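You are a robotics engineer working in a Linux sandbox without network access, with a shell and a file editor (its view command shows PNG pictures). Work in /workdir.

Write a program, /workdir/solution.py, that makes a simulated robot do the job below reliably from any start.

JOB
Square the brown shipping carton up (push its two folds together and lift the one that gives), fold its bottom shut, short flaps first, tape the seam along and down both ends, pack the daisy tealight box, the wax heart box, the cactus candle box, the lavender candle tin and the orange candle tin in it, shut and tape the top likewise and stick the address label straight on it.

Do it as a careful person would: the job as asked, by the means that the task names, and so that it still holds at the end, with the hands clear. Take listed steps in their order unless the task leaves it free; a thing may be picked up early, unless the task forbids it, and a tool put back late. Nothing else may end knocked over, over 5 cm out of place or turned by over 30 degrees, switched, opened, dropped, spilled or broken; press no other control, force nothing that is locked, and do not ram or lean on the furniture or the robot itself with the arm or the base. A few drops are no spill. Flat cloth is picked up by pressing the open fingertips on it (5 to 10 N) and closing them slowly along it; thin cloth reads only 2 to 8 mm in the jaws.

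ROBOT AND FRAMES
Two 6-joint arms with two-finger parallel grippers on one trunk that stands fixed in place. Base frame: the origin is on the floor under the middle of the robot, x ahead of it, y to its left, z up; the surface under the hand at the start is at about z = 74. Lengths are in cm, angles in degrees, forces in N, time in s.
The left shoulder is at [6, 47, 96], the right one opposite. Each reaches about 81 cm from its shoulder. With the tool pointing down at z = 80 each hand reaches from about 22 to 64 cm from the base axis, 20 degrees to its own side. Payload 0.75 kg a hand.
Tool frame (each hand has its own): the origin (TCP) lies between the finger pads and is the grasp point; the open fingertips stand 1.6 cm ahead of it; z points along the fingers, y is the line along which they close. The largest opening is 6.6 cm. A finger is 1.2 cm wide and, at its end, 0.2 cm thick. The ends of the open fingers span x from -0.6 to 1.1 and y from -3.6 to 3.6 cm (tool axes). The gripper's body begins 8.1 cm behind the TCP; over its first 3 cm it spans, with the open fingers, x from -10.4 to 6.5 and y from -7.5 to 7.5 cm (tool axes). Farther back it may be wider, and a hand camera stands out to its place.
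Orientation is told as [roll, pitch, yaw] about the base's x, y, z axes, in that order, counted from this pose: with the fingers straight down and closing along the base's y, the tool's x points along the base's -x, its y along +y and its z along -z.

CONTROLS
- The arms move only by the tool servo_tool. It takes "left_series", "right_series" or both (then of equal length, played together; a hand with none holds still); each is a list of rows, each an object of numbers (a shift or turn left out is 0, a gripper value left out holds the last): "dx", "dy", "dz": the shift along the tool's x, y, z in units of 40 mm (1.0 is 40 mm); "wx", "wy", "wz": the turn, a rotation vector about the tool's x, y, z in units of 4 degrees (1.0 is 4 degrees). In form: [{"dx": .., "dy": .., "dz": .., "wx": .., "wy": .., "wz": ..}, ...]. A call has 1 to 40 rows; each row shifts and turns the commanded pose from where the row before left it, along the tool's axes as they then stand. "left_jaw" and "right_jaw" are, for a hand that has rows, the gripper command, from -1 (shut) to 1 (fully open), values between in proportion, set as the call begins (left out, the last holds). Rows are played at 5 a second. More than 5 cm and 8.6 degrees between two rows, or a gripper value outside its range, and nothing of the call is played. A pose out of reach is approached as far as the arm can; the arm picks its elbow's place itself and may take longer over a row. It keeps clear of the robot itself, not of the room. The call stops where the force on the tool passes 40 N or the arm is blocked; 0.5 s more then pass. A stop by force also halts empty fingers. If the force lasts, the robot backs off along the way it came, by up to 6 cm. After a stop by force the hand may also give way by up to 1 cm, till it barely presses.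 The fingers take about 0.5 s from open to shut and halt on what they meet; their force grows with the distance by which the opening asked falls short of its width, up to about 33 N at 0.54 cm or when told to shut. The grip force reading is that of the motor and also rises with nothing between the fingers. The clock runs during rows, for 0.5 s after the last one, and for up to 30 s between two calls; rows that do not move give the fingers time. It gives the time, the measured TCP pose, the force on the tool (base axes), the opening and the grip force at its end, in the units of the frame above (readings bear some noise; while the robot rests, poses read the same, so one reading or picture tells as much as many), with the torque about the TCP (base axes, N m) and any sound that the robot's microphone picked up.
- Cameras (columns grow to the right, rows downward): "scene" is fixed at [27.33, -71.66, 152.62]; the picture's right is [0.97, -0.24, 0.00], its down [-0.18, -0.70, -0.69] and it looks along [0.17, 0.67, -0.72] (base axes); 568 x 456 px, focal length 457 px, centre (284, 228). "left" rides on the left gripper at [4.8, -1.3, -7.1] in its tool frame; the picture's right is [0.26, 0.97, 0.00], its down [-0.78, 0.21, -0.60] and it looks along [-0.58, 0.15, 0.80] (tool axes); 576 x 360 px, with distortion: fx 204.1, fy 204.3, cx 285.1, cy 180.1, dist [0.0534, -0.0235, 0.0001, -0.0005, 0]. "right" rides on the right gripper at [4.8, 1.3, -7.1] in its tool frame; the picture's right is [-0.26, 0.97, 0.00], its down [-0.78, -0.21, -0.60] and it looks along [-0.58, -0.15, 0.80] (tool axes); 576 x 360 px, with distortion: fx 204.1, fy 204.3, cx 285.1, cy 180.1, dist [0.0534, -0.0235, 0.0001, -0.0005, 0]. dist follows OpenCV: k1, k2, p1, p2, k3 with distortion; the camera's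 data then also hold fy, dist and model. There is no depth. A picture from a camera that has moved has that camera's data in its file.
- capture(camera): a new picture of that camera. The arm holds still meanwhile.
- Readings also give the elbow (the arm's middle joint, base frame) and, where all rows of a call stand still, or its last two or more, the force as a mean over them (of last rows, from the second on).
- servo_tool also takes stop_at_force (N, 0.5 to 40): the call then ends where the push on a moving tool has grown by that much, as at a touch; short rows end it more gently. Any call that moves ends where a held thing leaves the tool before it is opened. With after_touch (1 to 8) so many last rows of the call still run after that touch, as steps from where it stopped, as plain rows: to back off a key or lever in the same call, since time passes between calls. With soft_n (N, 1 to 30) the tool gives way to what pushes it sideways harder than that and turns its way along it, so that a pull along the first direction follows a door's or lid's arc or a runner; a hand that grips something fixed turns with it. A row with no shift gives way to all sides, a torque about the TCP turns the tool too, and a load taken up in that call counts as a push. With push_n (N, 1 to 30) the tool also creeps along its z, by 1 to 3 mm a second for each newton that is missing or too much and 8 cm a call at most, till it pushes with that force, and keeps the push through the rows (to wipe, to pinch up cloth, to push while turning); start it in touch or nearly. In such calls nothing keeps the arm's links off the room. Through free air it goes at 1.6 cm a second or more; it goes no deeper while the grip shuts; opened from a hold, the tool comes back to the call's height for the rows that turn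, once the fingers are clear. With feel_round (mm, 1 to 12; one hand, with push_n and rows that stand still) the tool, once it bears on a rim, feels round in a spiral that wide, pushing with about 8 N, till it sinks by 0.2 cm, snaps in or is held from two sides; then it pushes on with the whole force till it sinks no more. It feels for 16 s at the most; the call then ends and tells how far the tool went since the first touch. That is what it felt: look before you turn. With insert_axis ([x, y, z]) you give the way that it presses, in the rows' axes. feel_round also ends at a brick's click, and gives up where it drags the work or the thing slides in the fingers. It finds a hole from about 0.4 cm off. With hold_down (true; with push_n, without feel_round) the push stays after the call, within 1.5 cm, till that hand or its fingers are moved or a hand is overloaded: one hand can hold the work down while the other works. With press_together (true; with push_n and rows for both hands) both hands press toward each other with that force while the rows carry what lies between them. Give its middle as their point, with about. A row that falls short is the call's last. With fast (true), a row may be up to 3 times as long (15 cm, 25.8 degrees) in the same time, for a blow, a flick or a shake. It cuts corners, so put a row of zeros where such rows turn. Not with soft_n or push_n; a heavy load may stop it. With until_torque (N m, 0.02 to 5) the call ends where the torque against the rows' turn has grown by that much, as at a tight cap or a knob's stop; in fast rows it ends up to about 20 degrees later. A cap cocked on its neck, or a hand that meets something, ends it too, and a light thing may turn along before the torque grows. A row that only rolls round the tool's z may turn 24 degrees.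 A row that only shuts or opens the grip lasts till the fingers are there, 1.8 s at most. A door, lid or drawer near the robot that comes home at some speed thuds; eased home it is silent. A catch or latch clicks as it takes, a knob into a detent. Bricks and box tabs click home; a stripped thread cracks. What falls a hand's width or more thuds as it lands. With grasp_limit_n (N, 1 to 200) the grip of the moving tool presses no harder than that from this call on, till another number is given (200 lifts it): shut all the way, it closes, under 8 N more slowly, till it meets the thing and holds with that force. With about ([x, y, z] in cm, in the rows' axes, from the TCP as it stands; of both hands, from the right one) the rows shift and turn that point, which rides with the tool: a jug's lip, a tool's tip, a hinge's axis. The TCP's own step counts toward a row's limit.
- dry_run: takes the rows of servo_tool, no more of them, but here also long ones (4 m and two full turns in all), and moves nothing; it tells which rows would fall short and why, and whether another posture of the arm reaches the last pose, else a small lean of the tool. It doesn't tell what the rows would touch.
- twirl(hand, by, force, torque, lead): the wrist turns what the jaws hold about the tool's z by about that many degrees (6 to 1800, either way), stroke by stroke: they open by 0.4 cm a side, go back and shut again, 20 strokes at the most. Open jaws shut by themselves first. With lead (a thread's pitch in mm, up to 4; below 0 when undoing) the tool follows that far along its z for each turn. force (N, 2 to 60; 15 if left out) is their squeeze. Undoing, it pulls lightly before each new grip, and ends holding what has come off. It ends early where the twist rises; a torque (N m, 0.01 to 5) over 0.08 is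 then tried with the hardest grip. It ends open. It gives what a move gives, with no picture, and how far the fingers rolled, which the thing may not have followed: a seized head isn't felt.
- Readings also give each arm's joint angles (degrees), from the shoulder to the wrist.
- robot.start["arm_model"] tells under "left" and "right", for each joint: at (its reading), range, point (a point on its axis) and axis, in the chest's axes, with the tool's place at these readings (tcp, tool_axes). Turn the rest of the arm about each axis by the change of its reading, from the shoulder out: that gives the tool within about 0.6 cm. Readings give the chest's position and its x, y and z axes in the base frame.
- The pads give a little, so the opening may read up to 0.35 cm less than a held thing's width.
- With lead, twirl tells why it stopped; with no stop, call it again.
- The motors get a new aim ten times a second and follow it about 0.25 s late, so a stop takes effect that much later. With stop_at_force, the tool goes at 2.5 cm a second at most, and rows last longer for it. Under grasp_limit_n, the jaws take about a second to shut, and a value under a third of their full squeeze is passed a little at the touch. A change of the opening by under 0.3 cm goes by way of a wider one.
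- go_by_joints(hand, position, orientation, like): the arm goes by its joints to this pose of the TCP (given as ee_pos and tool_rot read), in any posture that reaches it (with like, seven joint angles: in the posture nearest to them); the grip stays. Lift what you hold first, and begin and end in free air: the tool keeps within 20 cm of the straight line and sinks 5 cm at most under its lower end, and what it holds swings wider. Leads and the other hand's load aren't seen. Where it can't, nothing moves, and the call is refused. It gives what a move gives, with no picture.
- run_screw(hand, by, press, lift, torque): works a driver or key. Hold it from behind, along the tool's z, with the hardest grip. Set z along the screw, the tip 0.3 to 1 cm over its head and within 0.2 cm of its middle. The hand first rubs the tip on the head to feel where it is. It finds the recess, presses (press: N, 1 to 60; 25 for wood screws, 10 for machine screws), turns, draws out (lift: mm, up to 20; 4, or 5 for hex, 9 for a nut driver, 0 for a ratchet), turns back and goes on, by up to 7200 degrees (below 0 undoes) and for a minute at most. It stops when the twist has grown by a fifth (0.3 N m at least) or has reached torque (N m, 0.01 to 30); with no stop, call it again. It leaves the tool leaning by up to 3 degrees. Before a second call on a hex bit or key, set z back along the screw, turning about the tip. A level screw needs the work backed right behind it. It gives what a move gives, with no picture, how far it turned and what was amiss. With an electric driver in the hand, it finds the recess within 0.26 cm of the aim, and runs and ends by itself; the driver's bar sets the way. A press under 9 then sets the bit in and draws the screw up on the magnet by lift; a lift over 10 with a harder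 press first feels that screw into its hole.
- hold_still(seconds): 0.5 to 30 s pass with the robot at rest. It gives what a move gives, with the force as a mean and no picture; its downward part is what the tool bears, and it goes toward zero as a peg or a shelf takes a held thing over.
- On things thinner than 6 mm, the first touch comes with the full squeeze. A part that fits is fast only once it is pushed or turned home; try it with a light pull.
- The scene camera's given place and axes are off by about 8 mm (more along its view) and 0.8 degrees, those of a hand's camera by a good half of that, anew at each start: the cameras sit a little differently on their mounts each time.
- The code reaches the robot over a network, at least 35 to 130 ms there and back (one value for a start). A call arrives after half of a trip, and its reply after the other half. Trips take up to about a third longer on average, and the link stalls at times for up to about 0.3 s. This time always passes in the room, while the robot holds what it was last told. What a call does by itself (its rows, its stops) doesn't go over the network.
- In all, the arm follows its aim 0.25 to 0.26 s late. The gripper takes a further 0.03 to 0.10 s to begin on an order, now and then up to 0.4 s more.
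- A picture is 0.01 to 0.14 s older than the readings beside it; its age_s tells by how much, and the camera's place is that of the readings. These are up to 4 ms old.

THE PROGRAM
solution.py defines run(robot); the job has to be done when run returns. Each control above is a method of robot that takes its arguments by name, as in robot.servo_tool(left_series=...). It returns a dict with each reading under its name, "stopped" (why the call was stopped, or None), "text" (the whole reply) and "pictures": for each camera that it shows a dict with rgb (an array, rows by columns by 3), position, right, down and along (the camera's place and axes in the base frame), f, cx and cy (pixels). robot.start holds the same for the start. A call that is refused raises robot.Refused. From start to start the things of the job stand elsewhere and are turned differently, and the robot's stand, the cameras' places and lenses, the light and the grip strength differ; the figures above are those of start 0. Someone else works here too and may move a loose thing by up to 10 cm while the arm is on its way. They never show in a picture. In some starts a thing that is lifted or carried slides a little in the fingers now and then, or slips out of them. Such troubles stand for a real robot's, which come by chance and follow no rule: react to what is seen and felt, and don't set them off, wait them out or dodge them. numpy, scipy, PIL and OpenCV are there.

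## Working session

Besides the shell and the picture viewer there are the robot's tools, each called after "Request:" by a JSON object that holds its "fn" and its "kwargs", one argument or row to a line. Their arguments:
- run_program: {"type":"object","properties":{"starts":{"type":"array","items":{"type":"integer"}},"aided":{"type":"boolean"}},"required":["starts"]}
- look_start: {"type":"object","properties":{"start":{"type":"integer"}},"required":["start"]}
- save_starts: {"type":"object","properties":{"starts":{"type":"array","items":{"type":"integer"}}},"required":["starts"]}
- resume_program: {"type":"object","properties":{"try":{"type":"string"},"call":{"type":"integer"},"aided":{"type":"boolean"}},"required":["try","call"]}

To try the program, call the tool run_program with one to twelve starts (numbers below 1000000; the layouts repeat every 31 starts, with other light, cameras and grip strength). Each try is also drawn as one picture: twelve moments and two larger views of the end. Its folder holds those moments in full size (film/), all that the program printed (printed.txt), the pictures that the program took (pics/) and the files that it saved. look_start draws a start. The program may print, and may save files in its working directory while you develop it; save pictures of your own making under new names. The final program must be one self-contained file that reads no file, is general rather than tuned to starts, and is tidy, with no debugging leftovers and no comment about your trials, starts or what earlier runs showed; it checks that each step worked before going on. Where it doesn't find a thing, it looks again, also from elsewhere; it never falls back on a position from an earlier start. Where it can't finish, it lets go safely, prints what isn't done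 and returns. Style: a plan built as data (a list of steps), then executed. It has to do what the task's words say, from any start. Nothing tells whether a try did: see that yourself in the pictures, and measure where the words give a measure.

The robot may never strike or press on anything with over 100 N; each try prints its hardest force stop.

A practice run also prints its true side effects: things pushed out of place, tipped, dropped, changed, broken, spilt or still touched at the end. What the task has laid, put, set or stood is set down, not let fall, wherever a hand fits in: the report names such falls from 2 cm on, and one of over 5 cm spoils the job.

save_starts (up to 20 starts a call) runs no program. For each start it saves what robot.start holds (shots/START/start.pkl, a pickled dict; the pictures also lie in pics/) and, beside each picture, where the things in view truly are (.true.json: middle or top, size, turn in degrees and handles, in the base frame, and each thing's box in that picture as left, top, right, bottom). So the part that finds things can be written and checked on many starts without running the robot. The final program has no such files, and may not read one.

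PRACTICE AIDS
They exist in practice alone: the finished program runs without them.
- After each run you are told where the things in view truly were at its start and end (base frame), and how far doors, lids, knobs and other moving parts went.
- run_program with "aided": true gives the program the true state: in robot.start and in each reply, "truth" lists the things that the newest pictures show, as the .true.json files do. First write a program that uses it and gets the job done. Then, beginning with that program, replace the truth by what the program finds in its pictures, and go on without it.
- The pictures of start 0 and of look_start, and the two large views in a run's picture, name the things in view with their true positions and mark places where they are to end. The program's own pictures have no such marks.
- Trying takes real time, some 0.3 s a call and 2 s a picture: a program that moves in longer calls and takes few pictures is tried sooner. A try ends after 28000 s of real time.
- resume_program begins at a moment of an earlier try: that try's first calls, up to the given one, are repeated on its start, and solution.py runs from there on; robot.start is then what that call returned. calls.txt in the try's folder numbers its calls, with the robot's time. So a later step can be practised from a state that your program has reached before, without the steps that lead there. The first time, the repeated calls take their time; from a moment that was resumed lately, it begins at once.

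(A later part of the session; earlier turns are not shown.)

Request:
{"fn": "run_program", "kwargs": {
  "starts": [1056,209,210,211,212,213,214,216,217,218,219,220],
  "aided": true
}}

```text
start 1056: the program ran to its end; ended at 1360 s after 663 calls; force stops 0; side effects: none; picture: runs/111_start1056/film.png
truly, at the start (base frame, cm): brown shipping carton middle [37.9, -17.0, 74.2], turned -66.0 degrees; daisy tealight box middle [39.5, 12.3, 75.2], turned -99.0 degrees; brown shipping carton inside top [33.9, -18.8, 82.8], turned -66.0 degrees; wax heart box middle [29.9, 15.2, 75.3], turned -34.0 degrees; cactus candle box middle [29.3, 6.4, 76.0], turned -87.0 degrees; lavender candle tin middle [47.9, 6.3, 75.9], turned -117.0 degrees; orange candle tin middle [47.6, 17.8, 75.9], turned -172.0 degrees; address label middle [59.6, 8.3, 81.5], turned -102.0 degrees; brown shipping carton left wall middle [36.5, -13.8, 74.9], turned to 2.0 degrees (shut 90.0, open 0.0); brown shipping carton left bottom flap middle [28.3, -17.5, 74.9], turned to 0.0 degrees (shut 90.0, open 0.0); brown shipping carton front bottom flap middle [29.4, -20.9, 74.2], turned to 0.0 degrees (shut 90.0, open 0.0); brown shipping carton left top flap middle [44.7, -10.1, 74.9], turned to 0.0 degrees (shut 90.0, open 0.0); brown shipping carton front top flap middle [46.5, -13.1, 74.2], turned to 0.0 degrees (shut 90.0, open 0.0); brown shipping carton back wall middle [44.9, -32.5, 75.2], turned to 178.0 degrees (shut 90.0, open 0.0); brown shipping carton back bottom flap middle [36.4, -36.3, 75.2], turned to 0.0 degrees (shut 90.0, open 0.0); brown shipping carton back top flap middle [53.5, -28.6, 75.2], turned to 0.0 degrees (shut 90.0, open 0.0)
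truly, at the end (base frame, cm): brown shipping carton middle [47.2, -11.4, 79.2], turned -49.0 degrees; address label middle [36.5, -18.4, 84.5], turned -140.0 degrees; red tape gun middle [46.6, -56.9, 76.9], turned 0.0 degrees; brown shipping carton right top flap middle [45.9, -23.1, 83.9], turned to 90.0 degrees (shut 90.0, open 0.0); brown shipping carton back top flap middle [37.4, -20.1, 84.3], turned to 90.3 degrees (shut 90.0, open 0.0); brown shipping carton back wall middle [34.2, -22.9, 79.2], turned to 90.3 degrees (shut 90.0, open 0.0); brown shipping carton right wall middle [48.7, -26.3, 79.2], turned to 89.7 degrees (shut 90.0, open 0.0); brown shipping carton front top flap middle [43.9, -14.2, 84.3], turned to 90.2 degrees (shut 90.0, open 0.0); brown shipping carton left top flap middle [35.5, -11.2, 83.9], turned to 90.0 degrees (shut 90.0, open 0.0)
truly, parts that move: brown shipping carton left wall turns from 90 (shut) to 0 (open) degrees: 2 at the start, 2 to 135 on the way, 89.7 at the end; brown shipping carton left bottom flap turns from 90 (shut) to 0 (open) degrees: 0 at the start, 0 to 147.8 on the way, 89.7 at the end; brown shipping carton front bottom flap turns from 90 (shut) to 0 (open) degrees: 0 at the start, 0 to 90.3 on the way, 90 at the end; brown shipping carton left top flap turns from 90 (shut) to 0 (open) degrees: 0 at the start, 0 to 141.5 on the way, 90 at the end; brown shipping carton front top flap turns from 90 (shut) to 0 (open) degrees: 0 at the start, -82.3 to 90.3 on the way, 90.2 at the end; brown shipping carton back wall turns from 90 (shut) to 0 (open) degrees: 178 at the start, 45 to 178 on the way, 90.3 at the end; brown shipping carton back bottom flap turns from 90 (shut) to 0 (open) degrees: 0 at the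 start, 0 to 90.3 on the way, 90 at the end; brown shipping carton back top flap turns from 90 (shut) to 0 (open) degrees: 0 at the start, -88.9 to 90.3 on the way, 90.3 at the end

start 209: the program ran to its end; ended at 1574 s after 763 calls; force stops 0; side effects: none; picture: runs/111_start209/film.png
truly, at the start (base frame, cm): brown shipping carton middle [33.6, -16.0, 74.2], turned -75.0 degrees; daisy tealight box middle [36.7, 13.6, 75.2], turned 92.0 degrees; brown shipping carton inside top [29.3, -17.1, 82.8], turned -75.0 degrees; wax heart box middle [29.1, 18.8, 75.3], turned -86.0 degrees; cactus candle box middle [30.8, 4.1, 76.0], turned 165.0 degrees; lavender candle tin middle [39.9, 4.4, 75.9], turned 172.0 degrees; orange candle tin middle [51.8, 20.1, 75.9], turned 46.0 degrees; address label middle [49.1, 7.5, 81.5], turned -90.0 degrees; brown shipping carton left wall middle [32.7, -12.6, 74.9], turned to 2.0 degrees (shut 90.0, open 0.0); brown shipping carton left bottom flap middle [24.0, -14.9, 74.9], turned to 0.0 degrees (shut 90.0, open 0.0); brown shipping carton left top flap middle [41.4, -10.2, 74.9], turned to 0.0 degrees (shut 90.0, open 0.0); brown shipping carton front bottom flap middle [24.6, -18.4, 74.2], turned to 0.0 degrees (shut 90.0, open 0.0); brown shipping carton front top flap middle [42.7, -13.5, 74.2], turned to 0.0 degrees (shut 90.0, open 0.0); brown shipping carton back wall middle [38.1, -32.3, 75.2], turned to 178.0 degrees (shut 90.0, open 0.0); label feeder middle [51.7, 7.5, 77.7], turned -90.0 degrees; brown shipping carton back bottom flap middle [29.1, -34.8, 75.2], turned to 0.0 degrees (shut 90.0, open 0.0)
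truly, at the end (base frame, cm): brown shipping carton middle [46.3, -10.5, 79.2], turned -48.0 degrees; address label middle [35.9, -17.5, 84.5], turned -138.0 degrees; red tape gun middle [43.2, -54.0, 76.9], turned -2.0 degrees; brown shipping carton right top flap middle [45.2, -22.1, 83.9], turned to 90.0 degrees (shut 90.0, open 0.0); brown shipping carton back top flap middle [36.6, -19.2, 84.3], turned to 90.3 degrees (shut 90.0, open 0.0); brown shipping carton back wall middle [33.4, -22.1, 79.2], turned to 89.8 degrees (shut 90.0, open 0.0); brown shipping carton right wall middle [48.0, -25.4, 79.2], turned to 90.2 degrees (shut 90.0, open 0.0); brown shipping carton front top flap middle [43.1, -13.4, 84.3], turned to 90.1 degrees (shut 90.0, open 0.0); brown shipping carton left top flap middle [34.5, -10.5, 83.9], turned to 90.0 degrees (shut 90.0, open 0.0)
truly, parts that move: brown shipping carton left wall turns from 90 (shut) to 0 (open) degrees: 2 at the start, 2 to 135 on the way, 90.2 at the end; brown shipping carton left bottom flap turns from 90 (shut) to 0 (open) degrees: 0 at the start, 0 to 156 on the way, 89.7 at the end; brown shipping carton left top flap turns from 90 (shut) to 0 (open) degrees: 0 at the start, 0 to 141.4 on the way, 90 at the end; brown shipping carton front bottom flap turns from 90 (shut) to 0 (open) degrees: 0 at the start, 0 to 90.6 on the way, 90 at the end; brown shipping carton front top flap turns from 90 (shut) to 0 (open) degrees: 0 at the start, -87 to 90.3 on the way, 90.1 at the end; brown shipping carton back wall turns from 90 (shut) to 0 (open) degrees: 178 at the start, 45 to 178 on the way, 89.8 at the end; brown shipping carton back bottom flap turns from 90 (shut) to 0 (open) degrees: 0 at the start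, 0 to 90.6 on the way, 90 at the end; brown shipping carton back top flap turns from 90 (shut) to 0 (open) degrees: 0 at the start, -90.8 to 90.3 on the way, 90.3 at the end

start 210: the program ran to its end; ended at 1450 s after 741 calls; force stops 0; side effects: none; picture: runs/111_start210/film.png
truly, at the start (base frame, cm): brown shipping carton middle [44.4, -6.2, 74.2], turned -89.0 degrees; daisy tealight box middle [50.2, 31.0, 75.2], turned -7.0 degrees; brown shipping carton inside top [39.9, -6.3, 82.8], turned -89.0 degrees; wax heart box middle [37.9, 27.2, 75.3], turned -48.0 degrees; cactus candle box middle [34.7, 13.4, 76.0], turned 159.0 degrees; lavender candle tin middle [43.2, 12.8, 75.9], turned 151.0 degrees; orange candle tin middle [72.4, 30.1, 75.9], turned -179.0 degrees; address label middle [60.8, 16.5, 81.5], turned -77.0 degrees; brown shipping carton left bottom flap middle [35.3, -2.8, 74.9], turned to 0.0 degrees (shut 90.0, open 0.0); brown shipping carton front bottom flap middle [35.0, -6.3, 74.2], turned to 0.0 degrees (shut 90.0, open 0.0); brown shipping carton left wall middle [44.3, -2.7, 74.9], turned to 2.0 degrees (shut 90.0, open 0.0); brown shipping carton back bottom flap middle [35.2, -23.3, 75.2], turned to 0.0 degrees (shut 90.0, open 0.0); brown shipping carton right bottom flap middle [35.6, -26.8, 74.5], turned to -0.0 degrees (shut 90.0, open 0.0); brown shipping carton back wall middle [44.5, -23.2, 75.2], turned to 178.0 degrees (shut 90.0, open 0.0); brown shipping carton left top flap middle [53.3, -2.6, 74.9], turned to 0.0 degrees (shut 90.0, open 0.0); brown shipping carton front top flap middle [53.8, -6.1, 74.2], turned to 0.0 degrees (shut 90.0, open 0.0)
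truly, at the end (base frame, cm): brown shipping carton middle [47.3, -10.6, 79.2], turned -49.0 degrees; address label middle [36.4, -17.5, 84.5], turned -139.0 degrees; brown shipping carton back top flap middle [37.5, -19.2, 84.3], turned to 90.3 degrees (shut 90.0, open 0.0); brown shipping carton back wall middle [34.2, -22.1, 79.2], turned to 90.4 degrees (shut 90.0, open 0.0); brown shipping carton right top flap middle [45.9, -22.3, 83.9], turned to 90.0 degrees (shut 90.0, open 0.0); brown shipping carton left top flap middle [35.7, -10.4, 83.9], turned to 90.0 degrees (shut 90.0, open 0.0); brown shipping carton front top flap middle [44.1, -13.5, 84.3], turned to 90.2 degrees (shut 90.0, open 0.0); brown shipping carton right wall middle [48.7, -25.6, 79.2], turned to 89.6 degrees (shut 90.0, open 0.0); brown shipping carton left wall middle [32.8, -7.1, 79.2], turned to 89.6 degrees (shut 90.0, open 0.0)
truly, parts that move: brown shipping carton left bottom flap turns from 90 (shut) to 0 (open) degrees: 0 at the start, 0 to 147.8 on the way, 89.7 at the end; brown shipping carton front bottom flap turns from 90 (shut) to 0 (open) degrees: 0 at the start, 0 to 90.4 on the way, 90 at the end; brown shipping carton left wall turns from 90 (shut) to 0 (open) degrees: 2 at the start, 2 to 135 on the way, 89.6 at the end; brown shipping carton back bottom flap turns from 90 (shut) to 0 (open) degrees: 0 at the start, 0 to 90.4 on the way, 90 at the end; brown shipping carton right bottom flap turns from 90 (shut) to 0 (open) degrees: -0 at the start, -0 to 154.6 on the way, 89.7 at the end; brown shipping carton back wall turns from 90 (shut) to 0 (open) degrees: 178 at the start, 45 to 178 on the way, 90.4 at the end; brown shipping carton left top flap turns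 from 90 (shut) to 0 (open) degrees: 0 at the start, 0 to 141.7 on the way, 90 at the end; brown shipping carton front top flap turns from 90 (shut) to 0 (open) degrees: 0 at the start, -82.1 to 90.3 on the way, 90.2 at the end

start 211: the program ran to its end; ended at 1296 s after 654 calls; force stops 0; side effects: none; picture: runs/111_start211/film.png
truly, at the start (base frame, cm): brown shipping carton middle [39.3, -13.8, 74.2], turned -90.0 degrees; daisy tealight box middle [44.6, 23.4, 75.2], turned -91.0 degrees; brown shipping carton inside top [34.8, -13.8, 82.8], turned -90.0 degrees; wax heart box middle [36.4, 25.7, 75.3], turned 75.0 degrees; cactus candle box middle [32.4, 14.3, 76.0], turned -109.0 degrees; lavender candle tin middle [43.3, 10.6, 75.9], turned 161.0 degrees; orange candle tin middle [57.3, 26.3, 75.9], turned 52.0 degrees; address label middle [57.0, 12.8, 81.5], turned -96.0 degrees; brown shipping carton left bottom flap middle [30.3, -10.2, 74.9], turned to 0.0 degrees (shut 90.0, open 0.0); brown shipping carton front bottom flap middle [29.9, -13.8, 74.2], turned to 0.0 degrees (shut 90.0, open 0.0); brown shipping carton left wall middle [39.3, -10.3, 74.9], turned to 2.0 degrees (shut 90.0, open 0.0); brown shipping carton back bottom flap middle [29.9, -30.7, 75.2], turned to 0.0 degrees (shut 90.0, open 0.0); brown shipping carton left top flap middle [48.3, -10.3, 74.9], turned to 0.0 degrees (shut 90.0, open 0.0); brown shipping carton back wall middle [39.3, -30.8, 75.2], turned to 178.0 degrees (shut 90.0, open 0.0); brown shipping carton front top flap middle [48.7, -13.8, 74.2], turned to 0.0 degrees (shut 90.0, open 0.0); brown shipping carton right bottom flap middle [30.3, -34.3, 74.5], turned to -0.0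 degrees (shut 90.0, open 0.0)
truly, at the end (base frame, cm): brown shipping carton middle [46.9, -11.6, 79.2], turned -49.0 degrees; address label middle [36.5, -18.6, 84.5], turned -139.0 degrees; brown shipping carton back top flap middle [37.1, -20.3, 84.3], turned to 90.2 degrees (shut 90.0, open 0.0); brown shipping carton left top flap middle [35.2, -11.4, 83.9], turned to 90.0 degrees (shut 90.0, open 0.0); brown shipping carton back wall middle [33.9, -23.1, 79.2], turned to 90.4 degrees (shut 90.0, open 0.0); brown shipping carton right top flap middle [45.5, -23.3, 83.9], turned to 90.0 degrees (shut 90.0, open 0.0); brown shipping carton front top flap middle [43.6, -14.5, 84.3], turned to 90.2 degrees (shut 90.0, open 0.0); brown shipping carton left wall middle [32.4, -8.2, 79.2], turned to 89.6 degrees (shut 90.0, open 0.0); brown shipping carton right wall middle [48.4, -26.6, 79.2], turned to 89.6 degrees (shut 90.0, open 0.0)
truly, parts that move: brown shipping carton left bottom flap turns from 90 (shut) to 0 (open) degrees: 0 at the start, 0 to 152.1 on the way, 89.7 at the end; brown shipping carton front bottom flap turns from 90 (shut) to 0 (open) degrees: 0 at the start, 0 to 90.5 on the way, 90 at the end; brown shipping carton left wall turns from 90 (shut) to 0 (open) degrees: 2 at the start, 2 to 135 on the way, 89.6 at the end; brown shipping carton back bottom flap turns from 90 (shut) to 0 (open) degrees: 0 at the start, 0 to 90.4 on the way, 90 at the end; brown shipping carton left top flap turns from 90 (shut) to 0 (open) degrees: 0 at the start, 0 to 141.5 on the way, 90 at the end; brown shipping carton back wall turns from 90 (shut) to 0 (open) degrees: 178 at the start, 45 to 178 on the way, 90.4 at the end; brown shipping carton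 front top flap turns from 90 (shut) to 0 (open) degrees: 0 at the start, -85 to 90.3 on the way, 90.2 at the end; brown shipping carton right bottom flap turns from 90 (shut) to 0 (open) degrees: -0 at the start, -0 to 154 on the way, 89.8 at the end

start 212: the program ran to its end; ended at 1445 s after 681 calls; force stops 0; side effects: none; picture: runs/111_start212/film.png
truly, at the start (base frame, cm): brown shipping carton middle [45.7, -14.0, 74.2], turned -100.0 degrees; daisy tealight box middle [47.9, 16.5, 75.2], turned -94.0 degrees; brown shipping carton inside top [41.3, -13.2, 82.8], turned -100.0 degrees; wax heart box middle [41.2, 17.5, 75.3], turned -89.0 degrees; cactus candle box middle [34.3, 6.4, 76.0], turned -172.0 degrees; lavender candle tin middle [48.4, 5.9, 75.9], turned -105.0 degrees; orange candle tin middle [65.4, 18.9, 75.9], turned 158.0 degrees; address label middle [61.9, 5.7, 81.5], turned -101.0 degrees; brown shipping carton back bottom flap middle [33.4, -29.1, 75.2], turned to 0.0 degrees (shut 90.0, open 0.0); brown shipping carton front bottom flap middle [36.4, -12.3, 74.2], turned to 0.0 degrees (shut 90.0, open 0.0); brown shipping carton back wall middle [42.7, -30.7, 75.2], turned to 178.0 degrees (shut 90.0, open 0.0); brown shipping carton left bottom flap middle [37.4, -9.0, 74.9], turned to 0.0 degrees (shut 90.0, open 0.0); brown shipping carton right bottom flap middle [33.2, -32.6, 74.5], turned to -0.0 degrees (shut 90.0, open 0.0); brown shipping carton left wall middle [46.3, -10.5, 74.9], turned to 2.0 degrees (shut 90.0, open 0.0); brown shipping carton right wall middle [42.1, -34.2, 74.5], turned to 2.0 degrees (shut 90.0, open 0.0); brown shipping carton back top flap middle [51.9, -32.4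, 75.2], turned to 0.0 degrees (shut 90.0, open 0.0)
truly, at the end (base frame, cm): brown shipping carton middle [46.4, -11.2, 79.2], turned -48.0 degrees; address label middle [35.7, -18.2, 84.5], turned -138.0 degrees; brown shipping carton back top flap middle [36.7, -20.0, 84.3], turned to 90.3 degrees (shut 90.0, open 0.0); brown shipping carton right top flap middle [45.2, -22.9, 83.9], turned to 90.0 degrees (shut 90.0, open 0.0); brown shipping carton back wall middle [33.5, -22.9, 79.2], turned to 90.3 degrees (shut 90.0, open 0.0); brown shipping carton front top flap middle [43.2, -14.1, 84.3], turned to 90.2 degrees (shut 90.0, open 0.0); brown shipping carton left top flap middle [34.7, -11.2, 83.9], turned to 90.0 degrees (shut 90.0, open 0.0); brown shipping carton right wall middle [48.1, -26.1, 79.2], turned to 89.7 degrees (shut 90.0, open 0.0); brown shipping carton left wall middle [31.8, -8.0, 79.2], turned to 89.7 degrees (shut 90.0, open 0.0); red tape gun middle [49.2, -52.0, 76.9], turned 6.0 degrees
truly, parts that move: brown shipping carton back bottom flap turns from 90 (shut) to 0 (open) degrees: 0 at the start, 0 to 90.5 on the way, 90 at the end; brown shipping carton front bottom flap turns from 90 (shut) to 0 (open) degrees: 0 at the start, 0 to 90.6 on the way, 90 at the end; brown shipping carton back wall turns from 90 (shut) to 0 (open) degrees: 178 at the start, 45 to 178 on the way, 90.3 at the end; brown shipping carton left bottom flap turns from 90 (shut) to 0 (open) degrees: 0 at the start, 0 to 151.4 on the way, 89.8 at the end; brown shipping carton right bottom flap turns from 90 (shut) to 0 (open) degrees: -0 at the start, -0 to 155.1 on the way, 89.8 at the end; brown shipping carton left wall turns from 90 (shut) to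 0 (open) degrees: 2 at the start, 2 to 135 on the way, 89.7 at the end; brown shipping carton right wall turns from 90 (shut) to 0 (open) degrees: 2 at the start, 2 to 135 on the way, 89.7 at the end; brown shipping carton back top flap turns from 90 (shut) to 0 (open) degrees: 0 at the start, -90.4 to 90.3 on the way, 90.3 at the end

start 213: the program ran to its end; ended at 1445 s after 720 calls; force stops 0; side effects: none; picture: runs/111_start213/film.png
truly, at the start (base frame, cm): brown shipping carton middle [39.0, -11.0, 74.2], turned -71.0 degrees; daisy tealight box middle [39.6, 19.9, 75.2], turned 103.0 degrees; brown shipping carton inside top [34.8, -12.5, 82.8], turned -71.0 degrees; wax heart box middle [64.1, 24.5, 75.3], turned -168.0 degrees; cactus candle box middle [31.3, 8.8, 76.0], turned 102.0 degrees; lavender candle tin middle [40.7, 8.5, 75.9], turned -141.0 degrees; orange candle tin middle [31.2, 24.5, 75.9], turned 17.0 degrees; address label middle [51.4, 13.1, 81.5], turned -97.0 degrees; brown shipping carton left wall middle [37.8, -7.7, 74.9], turned to 2.0 degrees (shut 90.0, open 0.0); brown shipping carton front bottom flap middle [30.1, -14.1, 74.2], turned to 0.0 degrees (shut 90.0, open 0.0); brown shipping carton left bottom flap middle [29.3, -10.6, 74.9], turned to 0.0 degrees (shut 90.0, open 0.0); brown shipping carton front top flap middle [47.8, -7.9, 74.2], turned to 0.0 degrees (shut 90.0, open 0.0); brown shipping carton left top flap middle [46.3, -4.7, 74.9], turned to 0.0 degrees (shut 90.0, open 0.0); brown shipping carton back wall middle [44.6, -27.1, 75.2], turned to 178.0 degrees (shut 90.0, open 0.0); brown shipping carton back bottom flap middle [35.7, -30.1, 75.2], turned to 0.0 degrees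 (shut 90.0, open 0.0); brown shipping carton back top flap middle [53.4, -24.0, 75.2], turned to 0.0 degrees (shut 90.0, open 0.0)
truly, at the end (base frame, cm): brown shipping carton middle [46.2, -11.4, 79.2], turned -49.0 degrees; address label middle [35.5, -18.5, 84.5], turned -139.0 degrees; red tape gun middle [46.2, -47.7, 76.9], turned 13.0 degrees; brown shipping carton right top flap middle [44.9, -23.0, 83.9], turned to 90.0 degrees (shut 90.0, open 0.0); brown shipping carton back top flap middle [36.4, -20.0, 84.3], turned to 90.3 degrees (shut 90.0, open 0.0); brown shipping carton right wall middle [47.7, -26.3, 79.2], turned to 90.0 degrees (shut 90.0, open 0.0); brown shipping carton back wall middle [33.1, -22.8, 79.2], turned to 90.0 degrees (shut 90.0, open 0.0); brown shipping carton front top flap middle [43.0, -14.3, 84.3], turned to 90.2 degrees (shut 90.0, open 0.0); brown shipping carton left top flap middle [34.5, -11.2, 83.9], turned to 90.0 degrees (shut 90.0, open 0.0)
truly, parts that move: brown shipping carton left wall turns from 90 (shut) to 0 (open) degrees: 2 at the start, 2 to 135 on the way, 90 at the end; brown shipping carton front bottom flap turns from 90 (shut) to 0 (open) degrees: 0 at the start, 0 to 90.5 on the way, 90.1 at the end; brown shipping carton left bottom flap turns from 90 (shut) to 0 (open) degrees: 0 at the start, 0 to 150.7 on the way, 89.7 at the end; brown shipping carton front top flap turns from 90 (shut) to 0 (open) degrees: 0 at the start, -86.2 to 90.3 on the way, 90.2 at the end; brown shipping carton left top flap turns from 90 (shut) to 0 (open) degrees: 0 at the start, 0 to 141.4 on the way, 90 at the end; brown shipping carton back wall turns from 90 (shut) to 0 (open) degrees: 178 at the start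, 45 to 178 on the way, 90 at the end; brown shipping carton back bottom flap turns from 90 (shut) to 0 (open) degrees: 0 at the start, 0 to 90.5 on the way, 90 at the end; brown shipping carton back top flap turns from 90 (shut) to 0 (open) degrees: 0 at the start, -88.9 to 90.3 on the way, 90.3 at the end

start 214: the program ran to its end; ended at 1400 s after 691 calls; force stops 0; side effects: none; picture: runs/111_start214/film.png
truly, at the start (base frame, cm): brown shipping carton middle [48.3, -14.2, 74.2], turned -92.0 degrees; daisy tealight box middle [40.3, 17.0, 75.2], turned -87.0 degrees; brown shipping carton inside top [43.8, -14.0, 82.8], turned -92.0 degrees; wax heart box middle [31.8, 16.5, 75.3], turned -87.0 degrees; cactus candle box middle [32.3, 5.5, 76.0], turned -87.0 degrees; lavender candle tin middle [45.0, 4.8, 75.9], turned 164.0 degrees; orange candle tin middle [50.7, 22.6, 75.9], turned 128.0 degrees; address label middle [55.8, 8.0, 81.5], turned -90.0 degrees; brown shipping carton left bottom flap middle [39.4, -10.3, 74.9], turned to 0.0 degrees (shut 90.0, open 0.0); brown shipping carton front bottom flap middle [38.9, -13.8, 74.2], turned to 0.0 degrees (shut 90.0, open 0.0); label feeder middle [58.4, 8.0, 77.7], turned -90.0 degrees; brown shipping carton back bottom flap middle [38.3, -30.8, 75.2], turned to 0.0 degrees (shut 90.0, open 0.0); brown shipping carton left wall middle [48.4, -10.6, 74.9], turned to 2.0 degrees (shut 90.0, open 0.0); brown shipping carton right bottom flap middle [38.5, -34.3, 74.5], turned to -0.0 degrees (shut 90.0, open 0.0); brown shipping carton back wall middle [47.6, -31.1, 75.2], turned to 178.0 degrees (shut 90.0, open 0.0); brown shipping carton left top flap middle [57.4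, -11.0, 74.9], turned to 0.0 degrees (shut 90.0, open 0.0)
truly, at the end (base frame, cm): brown shipping carton middle [46.9, -11.7, 79.2], turned -49.0 degrees; address label middle [35.9, -18.8, 84.5], turned -139.0 degrees; red tape gun middle [45.4, -56.7, 76.9], turned 10.0 degrees; brown shipping carton right top flap middle [45.5, -23.4, 83.9], turned to 89.9 degrees (shut 90.0, open 0.0); brown shipping carton back top flap middle [37.1, -20.4, 84.3], turned to 90.2 degrees (shut 90.0, open 0.0); brown shipping carton right wall middle [48.4, -26.7, 79.2], turned to 89.7 degrees (shut 90.0, open 0.0); brown shipping carton back wall middle [33.9, -23.2, 79.2], turned to 90.3 degrees (shut 90.0, open 0.0); brown shipping carton front top flap middle [43.7, -14.6, 84.3], turned to 90.2 degrees (shut 90.0, open 0.0); brown shipping carton left top flap middle [35.2, -11.5, 83.9], turned to 89.9 degrees (shut 90.0, open 0.0)
truly, parts that move: brown shipping carton left bottom flap turns from 90 (shut) to 0 (open) degrees: 0 at the start, 0 to 151.5 on the way, 89.7 at the end; brown shipping carton front bottom flap turns from 90 (shut) to 0 (open) degrees: 0 at the start, 0 to 90.4 on the way, 90 at the end; brown shipping carton back bottom flap turns from 90 (shut) to 0 (open) degrees: 0 at the start, 0 to 90.3 on the way, 90 at the end; brown shipping carton left wall turns from 90 (shut) to 0 (open) degrees: 2 at the start, 2 to 135 on the way, 89.7 at the end; brown shipping carton right bottom flap turns from 90 (shut) to 0 (open) degrees: -0 at the start, -0 to 152.7 on the way, 89.8 at the end; brown shipping carton back wall turns from 90 (shut) to 0 (open) degrees: 178 at the start, 45 to 178 on the way, 90.3 at the end; brown shipping carton left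 top flap turns from 90 (shut) to 0 (open) degrees: 0 at the start, 0 to 141.5 on the way, 89.9 at the end; brown shipping carton back top flap turns from 90 (shut) to 0 (open) degrees: 0 at the start, -89 to 90.3 on the way, 90.2 at the end

start 216: the program ran to its end; ended at 1280 s after 634 calls; force stops 0; side effects: none; picture: runs/111_start216/film.png
truly, at the start (base frame, cm): brown shipping carton middle [49.8, -13.5, 74.2], turned -90.0 degrees; daisy tealight box middle [46.3, 20.4, 75.2], turned 145.0 degrees; brown shipping carton inside top [45.3, -13.5, 82.8], turned -90.0 degrees; wax heart box middle [36.8, 16.5, 75.3], turned -87.0 degrees; cactus candle box middle [34.3, 7.5, 76.0], turned 51.0 degrees; lavender candle tin middle [46.3, 5.5, 75.9], turned -90.0 degrees; orange candle tin middle [63.4, 19.4, 75.9], turned 30.0 degrees; address label middle [60.8, 8.0, 81.5], turned -90.0 degrees; brown shipping carton left bottom flap middle [40.8, -10.0, 74.9], turned to 0.0 degrees (shut 90.0, open 0.0); brown shipping carton front bottom flap middle [40.4, -13.5, 74.2], turned to 0.0 degrees (shut 90.0, open 0.0); brown shipping carton back bottom flap middle [40.4, -30.5, 75.2], turned to 0.0 degrees (shut 90.0, open 0.0); brown shipping carton left wall middle [49.8, -10.0, 74.9], turned to 2.0 degrees (shut 90.0, open 0.0); label feeder middle [63.4, 8.0, 77.7], turned -90.0 degrees; brown shipping carton right bottom flap middle [40.8, -34.0, 74.5], turned to -0.0 degrees (shut 90.0, open 0.0); brown shipping carton back wall middle [49.8, -30.5, 75.2], turned to 178.0 degrees (shut 90.0, open 0.0); brown shipping carton right wall middle [49.8, -34.0, 74.5], turned to 2.0 degrees (shut 90.0, open 0.0)
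truly, at the end (base frame, cm): brown shipping carton middle [47.5, -11.4, 79.2], turned -50.0 degrees; address label middle [36.5, -18.1, 84.5], turned -140.0 degrees; brown shipping carton back top flap middle [37.6, -19.9, 84.3], turned to 90.2 degrees (shut 90.0, open 0.0); brown shipping carton right top flap middle [46.0, -23.0, 83.9], turned to 90.0 degrees (shut 90.0, open 0.0); brown shipping carton left top flap middle [35.8, -11.0, 83.9], turned to 90.0 degrees (shut 90.0, open 0.0); brown shipping carton back wall middle [34.3, -22.7, 79.2], turned to 90.3 degrees (shut 90.0, open 0.0); brown shipping carton front top flap middle [44.2, -14.2, 84.3], turned to 90.2 degrees (shut 90.0, open 0.0); brown shipping carton right wall middle [48.8, -26.3, 79.2], turned to 89.7 degrees (shut 90.0, open 0.0); brown shipping carton left wall middle [33.0, -7.8, 79.2], turned to 89.7 degrees (shut 90.0, open 0.0)
truly, parts that move: brown shipping carton left bottom flap turns from 90 (shut) to 0 (open) degrees: 0 at the start, 0 to 150.6 on the way, 89.7 at the end; brown shipping carton front bottom flap turns from 90 (shut) to 0 (open) degrees: 0 at the start, 0 to 90.5 on the way, 90 at the end; brown shipping carton back bottom flap turns from 90 (shut) to 0 (open) degrees: 0 at the start, 0 to 90.3 on the way, 90 at the end; brown shipping carton left wall turns from 90 (shut) to 0 (open) degrees: 2 at the start, 2 to 135 on the way, 89.7 at the end; brown shipping carton right bottom flap turns from 90 (shut) to 0 (open) degrees: -0 at the start, -0 to 153.8 on the way, 89.8 at the end; brown shipping carton back wall turns from 90 (shut) to 0 (open) degrees: 178 at the start, 45 to 178 on the way, 90.3 at the end; brown shipping carton right wall turns from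 90 (shut) to 0 (open) degrees: 2 at the start, 2 to 135 on the way, 89.7 at the end; brown shipping carton left top flap turns from 90 (shut) to 0 (open) degrees: 0 at the start, 0 to 141.3 on the way, 90 at the end

start 217: the program ran to its end; ended at 1370 s after 669 calls; force stops 0; side effects: none; picture: runs/111_start217/film.png
truly, at the start (base frame, cm): brown shipping carton middle [44.3, -13.3, 74.2], turned -73.0 degrees; daisy tealight box middle [44.3, 22.4, 75.2], turned -118.0 degrees; brown shipping carton inside top [40.0, -14.6, 82.8], turned -73.0 degrees; wax heart box middle [33.8, 15.2, 75.3], turned 15.0 degrees; cactus candle box middle [48.7, 12.1, 76.0], turned 119.0 degrees; lavender candle tin middle [31.0, 5.6, 75.9], turned 174.0 degrees; orange candle tin middle [59.4, 23.6, 75.9], turned -81.0 degrees; address label middle [58.9, 12.2, 81.5], turned -92.0 degrees; brown shipping carton left bottom flap middle [34.6, -12.6, 74.9], turned to 0.0 degrees (shut 90.0, open 0.0); brown shipping carton left wall middle [43.2, -10.0, 74.9], turned to 2.0 degrees (shut 90.0, open 0.0); brown shipping carton front bottom flap middle [35.3, -16.1, 74.2], turned to 0.0 degrees (shut 90.0, open 0.0); brown shipping carton left top flap middle [51.8, -7.3, 74.9], turned to 0.0 degrees (shut 90.0, open 0.0); brown shipping carton front top flap middle [53.2, -10.5, 74.2], turned to 0.0 degrees (shut 90.0, open 0.0); brown shipping carton back wall middle [49.3, -29.5, 75.2], turned to 178.0 degrees (shut 90.0, open 0.0); brown shipping carton back bottom flap middle [40.4, -32.3, 75.2], turned to 0.0 degrees (shut 90.0, open 0.0); brown shipping carton right bottom flap middle [41.8, -35.6, 74.5], turned to -0.0 degrees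 (shut 90.0, open 0.0)
truly, at the end (base frame, cm): brown shipping carton middle [46.8, -11.3, 79.2], turned -49.0 degrees; address label middle [36.4, -18.3, 84.5], turned -139.0 degrees; brown shipping carton back top flap middle [37.0, -19.9, 84.3], turned to 90.3 degrees (shut 90.0, open 0.0); brown shipping carton right top flap middle [45.4, -23.0, 83.9], turned to 90.0 degrees (shut 90.0, open 0.0); brown shipping carton back wall middle [33.7, -22.7, 79.2], turned to 90.4 degrees (shut 90.0, open 0.0); brown shipping carton left top flap middle [35.1, -11.1, 83.9], turned to 90.0 degrees (shut 90.0, open 0.0); brown shipping carton front top flap middle [43.5, -14.1, 84.3], turned to 90.2 degrees (shut 90.0, open 0.0); brown shipping carton right wall middle [48.2, -26.3, 79.2], turned to 89.6 degrees (shut 90.0, open 0.0); brown shipping carton left wall middle [32.3, -7.8, 79.2], turned to 89.6 degrees (shut 90.0, open 0.0)
truly, parts that move: brown shipping carton left bottom flap turns from 90 (shut) to 0 (open) degrees: 0 at the start, 0 to 147.2 on the way, 89.7 at the end; brown shipping carton left wall turns from 90 (shut) to 0 (open) degrees: 2 at the start, 2 to 135 on the way, 89.6 at the end; brown shipping carton front bottom flap turns from 90 (shut) to 0 (open) degrees: 0 at the start, 0 to 90.3 on the way, 90 at the end; brown shipping carton left top flap turns from 90 (shut) to 0 (open) degrees: 0 at the start, 0 to 141.5 on the way, 90 at the end; brown shipping carton front top flap turns from 90 (shut) to 0 (open) degrees: 0 at the start, -83.1 to 90.3 on the way, 90.2 at the end; brown shipping carton back wall turns from 90 (shut) to 0 (open) degrees: 178 at the start, 45 to 178 on the way, 90.4 at the end; brown shipping carton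 back bottom flap turns from 90 (shut) to 0 (open) degrees: 0 at the start, 0 to 90.3 on the way, 90 at the end; brown shipping carton right bottom flap turns from 90 (shut) to 0 (open) degrees: -0 at the start, -0 to 149.7 on the way, 89.8 at the end

start 218: the program ran to its end; ended at 1554 s after 758 calls; force stops 0; side effects: none; picture: runs/111_start218/film.png
truly, at the start (base frame, cm): brown shipping carton middle [44.2, -13.5, 74.2], turned -72.0 degrees; daisy tealight box middle [40.8, 21.3, 75.2], turned 110.0 degrees; brown shipping carton inside top [40.0, -14.9, 82.8], turned -72.0 degrees; wax heart box middle [30.5, 24.0, 75.3], turned 120.0 degrees; cactus candle box middle [30.5, 8.7, 76.0], turned -74.0 degrees; lavender candle tin middle [41.4, 10.2, 75.9], turned -99.0 degrees; orange candle tin middle [53.1, 23.5, 75.9], turned 91.0 degrees; address label middle [54.3, 11.8, 81.5], turned -83.0 degrees; brown shipping carton left bottom flap middle [34.6, -13.0, 74.9], turned to 0.0 degrees (shut 90.0, open 0.0); brown shipping carton front bottom flap middle [35.3, -16.4, 74.2], turned to 0.0 degrees (shut 90.0, open 0.0); brown shipping carton left wall middle [43.1, -10.2, 74.9], turned to 2.0 degrees (shut 90.0, open 0.0); label feeder middle [56.9, 12.1, 77.7], turned -83.0 degrees; brown shipping carton left top flap middle [51.7, -7.4, 74.9], turned to 0.0 degrees (shut 90.0, open 0.0); brown shipping carton front top flap middle [53.2, -10.6, 74.2], turned to 0.0 degrees (shut 90.0, open 0.0); brown shipping carton back bottom flap middle [40.6, -32.6, 75.2], turned to 0.0 degrees (shut 90.0, open 0.0); brown shipping carton back wall middle [49.5, -29.7, 75.2], turned to 178.0 degrees (shut 90.0, open 0.0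)
truly, at the end (base frame, cm): brown shipping carton middle [46.8, -11.6, 79.2], turned -49.0 degrees; address label middle [36.1, -18.7, 84.5], turned -138.0 degrees; brown shipping carton back top flap middle [37.0, -20.3, 84.3], turned to 90.2 degrees (shut 90.0, open 0.0); brown shipping carton left top flap middle [35.1, -11.5, 83.9], turned to 89.9 degrees (shut 90.0, open 0.0); brown shipping carton back wall middle [33.8, -23.1, 79.2], turned to 90.0 degrees (shut 90.0, open 0.0); brown shipping carton front top flap middle [43.6, -14.5, 84.3], turned to 90.2 degrees (shut 90.0, open 0.0); brown shipping carton left wall middle [32.2, -8.3, 79.2], turned to 90.0 degrees (shut 90.0, open 0.0); brown shipping carton right top flap middle [45.5, -23.3, 83.9], turned to 89.9 degrees (shut 90.0, open 0.0); brown shipping carton right wall middle [48.4, -26.5, 79.2], turned to 90.0 degrees (shut 90.0, open 0.0)
truly, parts that move: brown shipping carton left bottom flap turns from 90 (shut) to 0 (open) degrees: 0 at the start, -0.1 to 148 on the way, 89.7 at the end; brown shipping carton front bottom flap turns from 90 (shut) to 0 (open) degrees: 0 at the start, 0 to 90.4 on the way, 90 at the end; brown shipping carton left wall turns from 90 (shut) to 0 (open) degrees: 2 at the start, 2 to 135 on the way, 90 at the end; brown shipping carton left top flap turns from 90 (shut) to 0 (open) degrees: 0 at the start, 0 to 141.3 on the way, 89.9 at the end; brown shipping carton front top flap turns from 90 (shut) to 0 (open) degrees: 0 at the start, -84.3 to 90.3 on the way, 90.2 at the end; brown shipping carton back bottom flap turns from 90 (shut) to 0 (open) degrees: 0 at the start, 0 to 90.4 on the way, 90 at the end; brown shipping carton back wall turns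 from 90 (shut) to 0 (open) degrees: 178 at the start, 45 to 178 on the way, 90 at the end; brown shipping carton right bottom flap turns from 90 (shut) to 0 (open) degrees: -0 at the start, -0 to 150.7 on the way, 89.7 at the end

start 219: the program ran to its end; ended at 1399 s after 708 calls; force stops 0; side effects: none; picture: runs/111_start219/film.png
truly, at the start (base frame, cm): brown shipping carton middle [37.9, -17.0, 74.2], turned -66.0 degrees; daisy tealight box middle [39.5, 12.3, 75.2], turned -99.0 degrees; brown shipping carton inside top [33.9, -18.8, 82.8], turned -66.0 degrees; wax heart box middle [29.9, 15.2, 75.3], turned -34.0 degrees; cactus candle box middle [29.3, 6.4, 76.0], turned -87.0 degrees; lavender candle tin middle [47.9, 6.3, 75.9], turned -117.0 degrees; orange candle tin middle [47.6, 17.8, 75.9], turned -172.0 degrees; address label middle [59.6, 8.3, 81.5], turned -102.0 degrees; brown shipping carton left bottom flap middle [28.3, -17.5, 74.9], turned to 0.0 degrees (shut 90.0, open 0.0); brown shipping carton left wall middle [36.5, -13.8, 74.9], turned to 2.0 degrees (shut 90.0, open 0.0); brown shipping carton front bottom flap middle [29.4, -20.9, 74.2], turned to 0.0 degrees (shut 90.0, open 0.0); brown shipping carton left top flap middle [44.7, -10.1, 74.9], turned to 0.0 degrees (shut 90.0, open 0.0); brown shipping carton front top flap middle [46.5, -13.1, 74.2], turned to 0.0 degrees (shut 90.0, open 0.0); brown shipping carton back bottom flap middle [36.4, -36.3, 75.2], turned to 0.0 degrees (shut 90.0, open 0.0); brown shipping carton back wall middle [44.9, -32.5, 75.2], turned to 178.0 degrees (shut 90.0, open 0.0); brown shipping carton back top flap middle [53.5, -28.6, 75.2], turned to 0.0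 degrees (shut 90.0, open 0.0)
truly, at the end (base frame, cm): brown shipping carton middle [47.0, -11.8, 79.2], turned -49.0 degrees; address label middle [36.3, -18.8, 84.5], turned -139.0 degrees; brown shipping carton back top flap middle [37.2, -20.4, 84.3], turned to 90.3 degrees (shut 90.0, open 0.0); brown shipping carton left top flap middle [35.3, -11.6, 83.9], turned to 90.0 degrees (shut 90.0, open 0.0); brown shipping carton back wall middle [33.9, -23.2, 79.2], turned to 90.1 degrees (shut 90.0, open 0.0); brown shipping carton front top flap middle [43.8, -14.6, 84.3], turned to 90.2 degrees (shut 90.0, open 0.0); brown shipping carton left wall middle [32.5, -8.3, 79.2], turned to 89.9 degrees (shut 90.0, open 0.0); brown shipping carton right top flap middle [45.7, -23.4, 83.9], turned to 90.0 degrees (shut 90.0, open 0.0); brown shipping carton right wall middle [48.5, -26.7, 79.2], turned to 89.9 degrees (shut 90.0, open 0.0)
truly, parts that move: brown shipping carton left bottom flap turns from 90 (shut) to 0 (open) degrees: 0 at the start, 0 to 150.5 on the way, 89.7 at the end; brown shipping carton left wall turns from 90 (shut) to 0 (open) degrees: 2 at the start, 2 to 135 on the way, 89.9 at the end; brown shipping carton front bottom flap turns from 90 (shut) to 0 (open) degrees: 0 at the start, 0 to 90.5 on the way, 90 at the end; brown shipping carton left top flap turns from 90 (shut) to 0 (open) degrees: 0 at the start, 0 to 141.5 on the way, 90 at the end; brown shipping carton front top flap turns from 90 (shut) to 0 (open) degrees: 0 at the start, -83.8 to 90.3 on the way, 90.2 at the end; brown shipping carton back bottom flap turns from 90 (shut) to 0 (open) degrees: 0 at the start, 0 to 90.5 on the way, 90 at the end; brown shipping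 carton back wall turns from 90 (shut) to 0 (open) degrees: 178 at the start, 45 to 178 on the way, 90.1 at the end; brown shipping carton back top flap turns from 90 (shut) to 0 (open) degrees: 0 at the start, -89.9 to 90.3 on the way, 90.3 at the end

start 220: the program ran to its end; ended at 1557 s after 760 calls; force stops 0; side effects: none; picture: runs/111_start220/film.png
truly, at the start (base frame, cm): brown shipping carton middle [49.8, -2.7, 74.2], turned -79.0 degrees; daisy tealight box middle [49.2, 28.1, 75.2], turned -32.0 degrees; brown shipping carton inside top [45.4, -3.5, 82.8], turned -79.0 degrees; wax heart box middle [37.0, 28.2, 75.3], turned 90.0 degrees; cactus candle box middle [40.9, 14.6, 76.0], turned 174.0 degrees; lavender candle tin middle [52.3, 18.1, 75.9], turned -145.0 degrees; orange candle tin middle [63.7, 30.6, 75.9], turned 106.0 degrees; address label middle [64.4, 18.6, 81.5], turned -105.0 degrees; brown shipping carton front bottom flap middle [40.6, -4.4, 74.2], turned to 0.0 degrees (shut 90.0, open 0.0); brown shipping carton left bottom flap middle [40.3, -0.9, 74.9], turned to 0.0 degrees (shut 90.0, open 0.0); brown shipping carton back bottom flap middle [43.7, -21.1, 75.2], turned to 0.0 degrees (shut 90.0, open 0.0); brown shipping carton right bottom flap middle [44.7, -24.5, 74.5], turned to -0.0 degrees (shut 90.0, open 0.0); brown shipping carton left wall middle [49.2, 0.7, 74.9], turned to 2.0 degrees (shut 90.0, open 0.0); brown shipping carton back wall middle [52.9, -19.4, 75.2], turned to 178.0 degrees (shut 90.0, open 0.0); brown shipping carton right wall middle [53.6, -22.9, 74.5], turned to 2.0 degrees (shut 90.0, open 0.0); label feeder middle [66.9, 17.9, 77.7], turned -105.0 degrees
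truly, at the end (base frame, cm): brown shipping carton middle [46.7, -10.8, 79.2], turned -49.0 degrees; address label middle [35.9, -17.8, 84.5], turned -139.0 degrees; brown shipping carton back top flap middle [36.9, -19.4, 84.3], turned to 90.2 degrees (shut 90.0, open 0.0); brown shipping carton left top flap middle [35.1, -10.5, 83.9], turned to 90.0 degrees (shut 90.0, open 0.0); brown shipping carton back wall middle [33.7, -22.2, 79.2], turned to 90.5 degrees (shut 90.0, open 0.0); brown shipping carton right top flap middle [45.3, -22.5, 83.9], turned to 90.0 degrees (shut 90.0, open 0.0); brown shipping carton front top flap middle [43.5, -13.6, 84.3], turned to 90.2 degrees (shut 90.0, open 0.0); brown shipping carton left wall middle [32.2, -7.3, 79.2], turned to 89.5 degrees (shut 90.0, open 0.0); brown shipping carton right wall middle [48.2, -25.7, 79.2], turned to 89.5 degrees (shut 90.0, open 0.0)
truly, parts that move: brown shipping carton front bottom flap turns from 90 (shut) to 0 (open) degrees: 0 at the start, 0 to 90.4 on the way, 90 at the end; brown shipping carton left bottom flap turns from 90 (shut) to 0 (open) degrees: 0 at the start, 0 to 146.6 on the way, 89.8 at the end; brown shipping carton back bottom flap turns from 90 (shut) to 0 (open) degrees: 0 at the start, 0 to 90.4 on the way, 90 at the end; brown shipping carton right bottom flap turns from 90 (shut) to 0 (open) degrees: -0 at the start, -0 to 155.2 on the way, 89.8 at the end; brown shipping carton left wall turns from 90 (shut) to 0 (open) degrees: 2 at the start, 2 to 135 on the way, 89.5 at the end; brown shipping carton back wall turns from 90 (shut) to 0 (open) degrees: 178 at the start, 45 to 178 on the way, 90.5 at the end; brown shipping carton right wall turns from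 90 (shut) to 0 (open) degrees: 2 at the start, 2 to 135 on the way, 89.5 at the end; brown shipping carton left top flap turns from 90 (shut) to 0 (open) degrees: 0 at the start, 0 to 141.7 on the way, 90 at the end
```

```bash
cd /workdir && dev/tr 111 | cut -c1-220; for d in runs/111_*; do echo $d $(tail -1 $d/printed.txt | cut -c1-100) $(grep -c re-aimed $d/printed.txt); done; ls dev
```

```text
#### runs/111_start1056
  [364 t=763.4 step 15:] #372 !!TROUBLE the cactus candle box has been moved pack/pick_up/confirm d=[0.1 -0.1 -0] dyaw=-1 tilt 90 lW 88 B:90,?,90,90 T:0,?,?,-50
  [557 t=1134.7 step 21:]  TEXT 598 ['heard: snap, rip, snap, rip, snap']
FINISHED
wall 1545 cpu 74
#### runs/111_start209
  [160 t=375.1 step 8:] #193 !!TROUBLE the tape gun has not followed the carton tape_seam/run/stick/roll d=[2.4 1 0] dyaw=-6 tilt 90 lW 90 B:94,92,90,90 T:0,?,?,?
  [656 t=1346.3 step 21:]  TEXT 696 ['heard: rip, snap, rip']
  [656 t=1346.3 step 21:]  TEXT 698 ['heard: snap, rip']
FINISHED
wall 1872 cpu 91
#### runs/111_start210
  [130 t=306.0 step 8:]  TEXT 152 ['heard: snap, rip']
  [130 t=306.0 step 8:] #155 !!TROUBLE the tape has parted tape_seam/stick/roll d=[-0.3 -0.3 0] dyaw=3 tilt 90 lW 88 rW 88 B:93,93,53,54 T:?,?,?,?
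  [468 t=927.7 step 16:] #491 !!TROUBLE the lavender candle tin has been moved pack/pick_up/confirm d=[0.1 -0.4 -0] dyaw=0 tilt 90 lW 88 B:90,?,90,90 T:0,?,-46,-51
  [636 t=1241.0 step 21:]  TEXT 674 ['heard: snap, rip']
FINISHED
wall 1680 cpu 85
#### runs/111_start211
FINISHED
wall 1492 cpu 75
#### runs/111_start212
  [569 t=1206.3 step 21:]  TEXT 613 ['heard: snap, rip']
  [569 t=1206.3 step 21:]  TEXT 615 ['heard: snap, rip']
FINISHED
wall 1648 cpu 74
#### runs/111_start213
  [487 t=975.8 step 17:] #510 !!TROUBLE the orange candle tin has been moved pack/pick_up/confirm d=[0.3 0.5 -0] dyaw=0 tilt 90 lW 90 B:90,?,90,90 T:0,?,-48,-50
FINISHED
wall 1661 cpu 89
#### runs/111_start214
  [421 t=856.3 step 16:] #443 !!TROUBLE the lavender candle tin has been moved pack/pick_up/confirm lW 88 B:?,90,?,90 T:0,?,-46,-50
FINISHED
wall 1678 cpu 82
#### runs/111_start216
FINISHED
wall 1520 cpu 71
#### runs/111_start217
  [255 t=556.6 step 13:] #280 !!TROUBLE the hand has missed the daisy tealight box pack/pick_up d=[-0 0.1 -0] dyaw=0 tilt 90 lW 88 B:90,?,90,90 T:0,?,-46,-51
  [564 t=1149.5 step 21:]  TEXT 603 ['heard: snap, rip']
  [634 t=1300.3 step 25:]  TEXT 651 ["left hand out of reach, approached as far as the arm can: row 1 (row 1: the arm can't take that pose from this posture; short by 0.0 cm and 3.0 degrees)"]
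FINISHED
wall 1565 cpu 74
#### runs/111_start218
  [360 t=782.4 step 14:] #365 !!TROUBLE the wax heart box has been moved pack/hand_over/shift_good/pick_up/hover_over d=[-0.4 -0.1 -0] dyaw=0 tilt 90 lW 90 B:90,?,?,? T:0,0,-47,-52
  [360 t=782.4 step 14:] #402 !!TROUBLE the wax heart box has been moved pack/pick_up/confirm d=[-0.4 -0.1 -0] dyaw=0 tilt 90 lW 90 B:90,?,90,90 T:0,?,-47,?
FINISHED
wall 1756 cpu 94
#### runs/111_start219
  [380 t=776.0 step 15:] #388 !!TROUBLE the cactus candle box has been moved pack/pick_up/confirm d=[-0.4 -0.2 -0] dyaw=0 tilt 90 lW 89 B:90,?,90,90 T:0,?,?,-50
  [476 t=938.6 step 17:] #499 !!TROUBLE a move ended early: stopped in row 6 (right hand): the held thing left the tool; the commanded pose is now the measured one pack/pick_up/move/stroke/play d=[-0.4 -0.2 -0] dyaw=0 ti
FINISHED
wall 1611 cpu 81
#### runs/111_start220
  [338 t=725.5 step 14:] #348 !!TROUBLE the hand has missed the wax heart box pack/hand_over/shift_good/pick_up d=[0.3 -0.2 -0] dyaw=-2 tilt 90 lW 88 rW 88 B:?,?,?,? T:0,0,-48,-50
  [594 t=1210.4 step 21:]  TEXT 614 ['heard: snap, rip']
  [594 t=1210.4 step 21:]  TEXT 617 ['heard: snap, rip']
  [594 t=1210.4 step 21:] #620 !!TROUBLE the tape has parted tape_seam/stick/roll d=[0.3 -0.3 -0] dyaw=0 tilt 90 lW 90 rW 90 B:?,90,?,? T:88,88,53,53
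  [657 t=1335.5 step 21:]  TEXT 694 ['heard: snap, rip']
FINISHED
wall 1873 cpu 90
runs/111_start1056 0
runs/111_start209 0
runs/111_start210 0
runs/111_start211 0
runs/111_start212 0
runs/111_start213 0
runs/111_start214 0
runs/111_start216 0
runs/111_start217 0
runs/111_start218 0
runs/111_start219 0
runs/111_start220 0
b
cal1.py
cal2.py
cal3.py
calls.py
camu.py
core.py
core2.py
e1.py
e10.py
e11.py
e12.py
e13.py
e14.py
e15.py
e2.py
e3.py
e4.py
e5.py
e6.py
e7.py
e8.py
e9.py
ed.py
ends.py
ends0.py
final.py
gunrec.py
harness.py
harness_old.py
last
legs.py
lg
lib0.py
m34
mk
mock.py
mock2.py
mock3.py
mock4.py
mont.py
odd.py
pat.py
proof.py
rr.py
sp
steps.py
tapestat.py
tr
x1.py
x2.py
x20.py
x3.py
x4.py
x5.py
x6.py
x90.py
x91.py
x92.py
x93.py
```

```bash
cd /workdir && cat dev/ends.py | head -40; grep -n "TEXT 69[68]" -B8 -A10 runs/111_start209/printed.txt | cut -c1-230 | head -50
```

```text
"""ends.py runprefix... : rectified end walls and top at the top's tape check (1 cm grid ticks)"""
exec(open('/workdir/dev/rr.py').read())
import re
ims=[]
for pre in sys.argv[1:]:
  for d in sorted(glob.glob(f'/workdir/runs/{pre}*')):
    run=os.path.basename(d); m=re.findall(r'mark (\d+) .* next 24',open(d+'/log.txt').read())
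    if not m: continue
    n=int(m[-1]); job=job_at(run,n); R=load(run); P=job.carton.pose; row=[]
    for k,side in((n,-1),(n-1,1)):
        v=view(job,run,k,R); im=cv2.imread(glob.glob(f'{d}/c{k:03d}_?.png')[0]); S=14
        zz,yy=np.mgrid[6.2:-6:-1/S,-6:6:1/S]
        px=v.project(P(np.stack([zz*0+side*END,yy,zz],-1).reshape(-1,3))).reshape(*zz.shape,2).astype('f4')
        o=cv2.remap(im,px[...,0],px[...,1],1); o=np.uint8(np.clip(o*(150/np.median(o[...,2])),0,255))
        for i in range(11): cv2.line(o,(0,S+i*S),(10 if i%5 else 25,S+i*S),(255,255,255))
        row.append(o)
    o=np.hstack(row); cv2.putText(o,run,(100,12),0,.45,(0,255,255)); ims.append(o)
sheet(ims,4)
```

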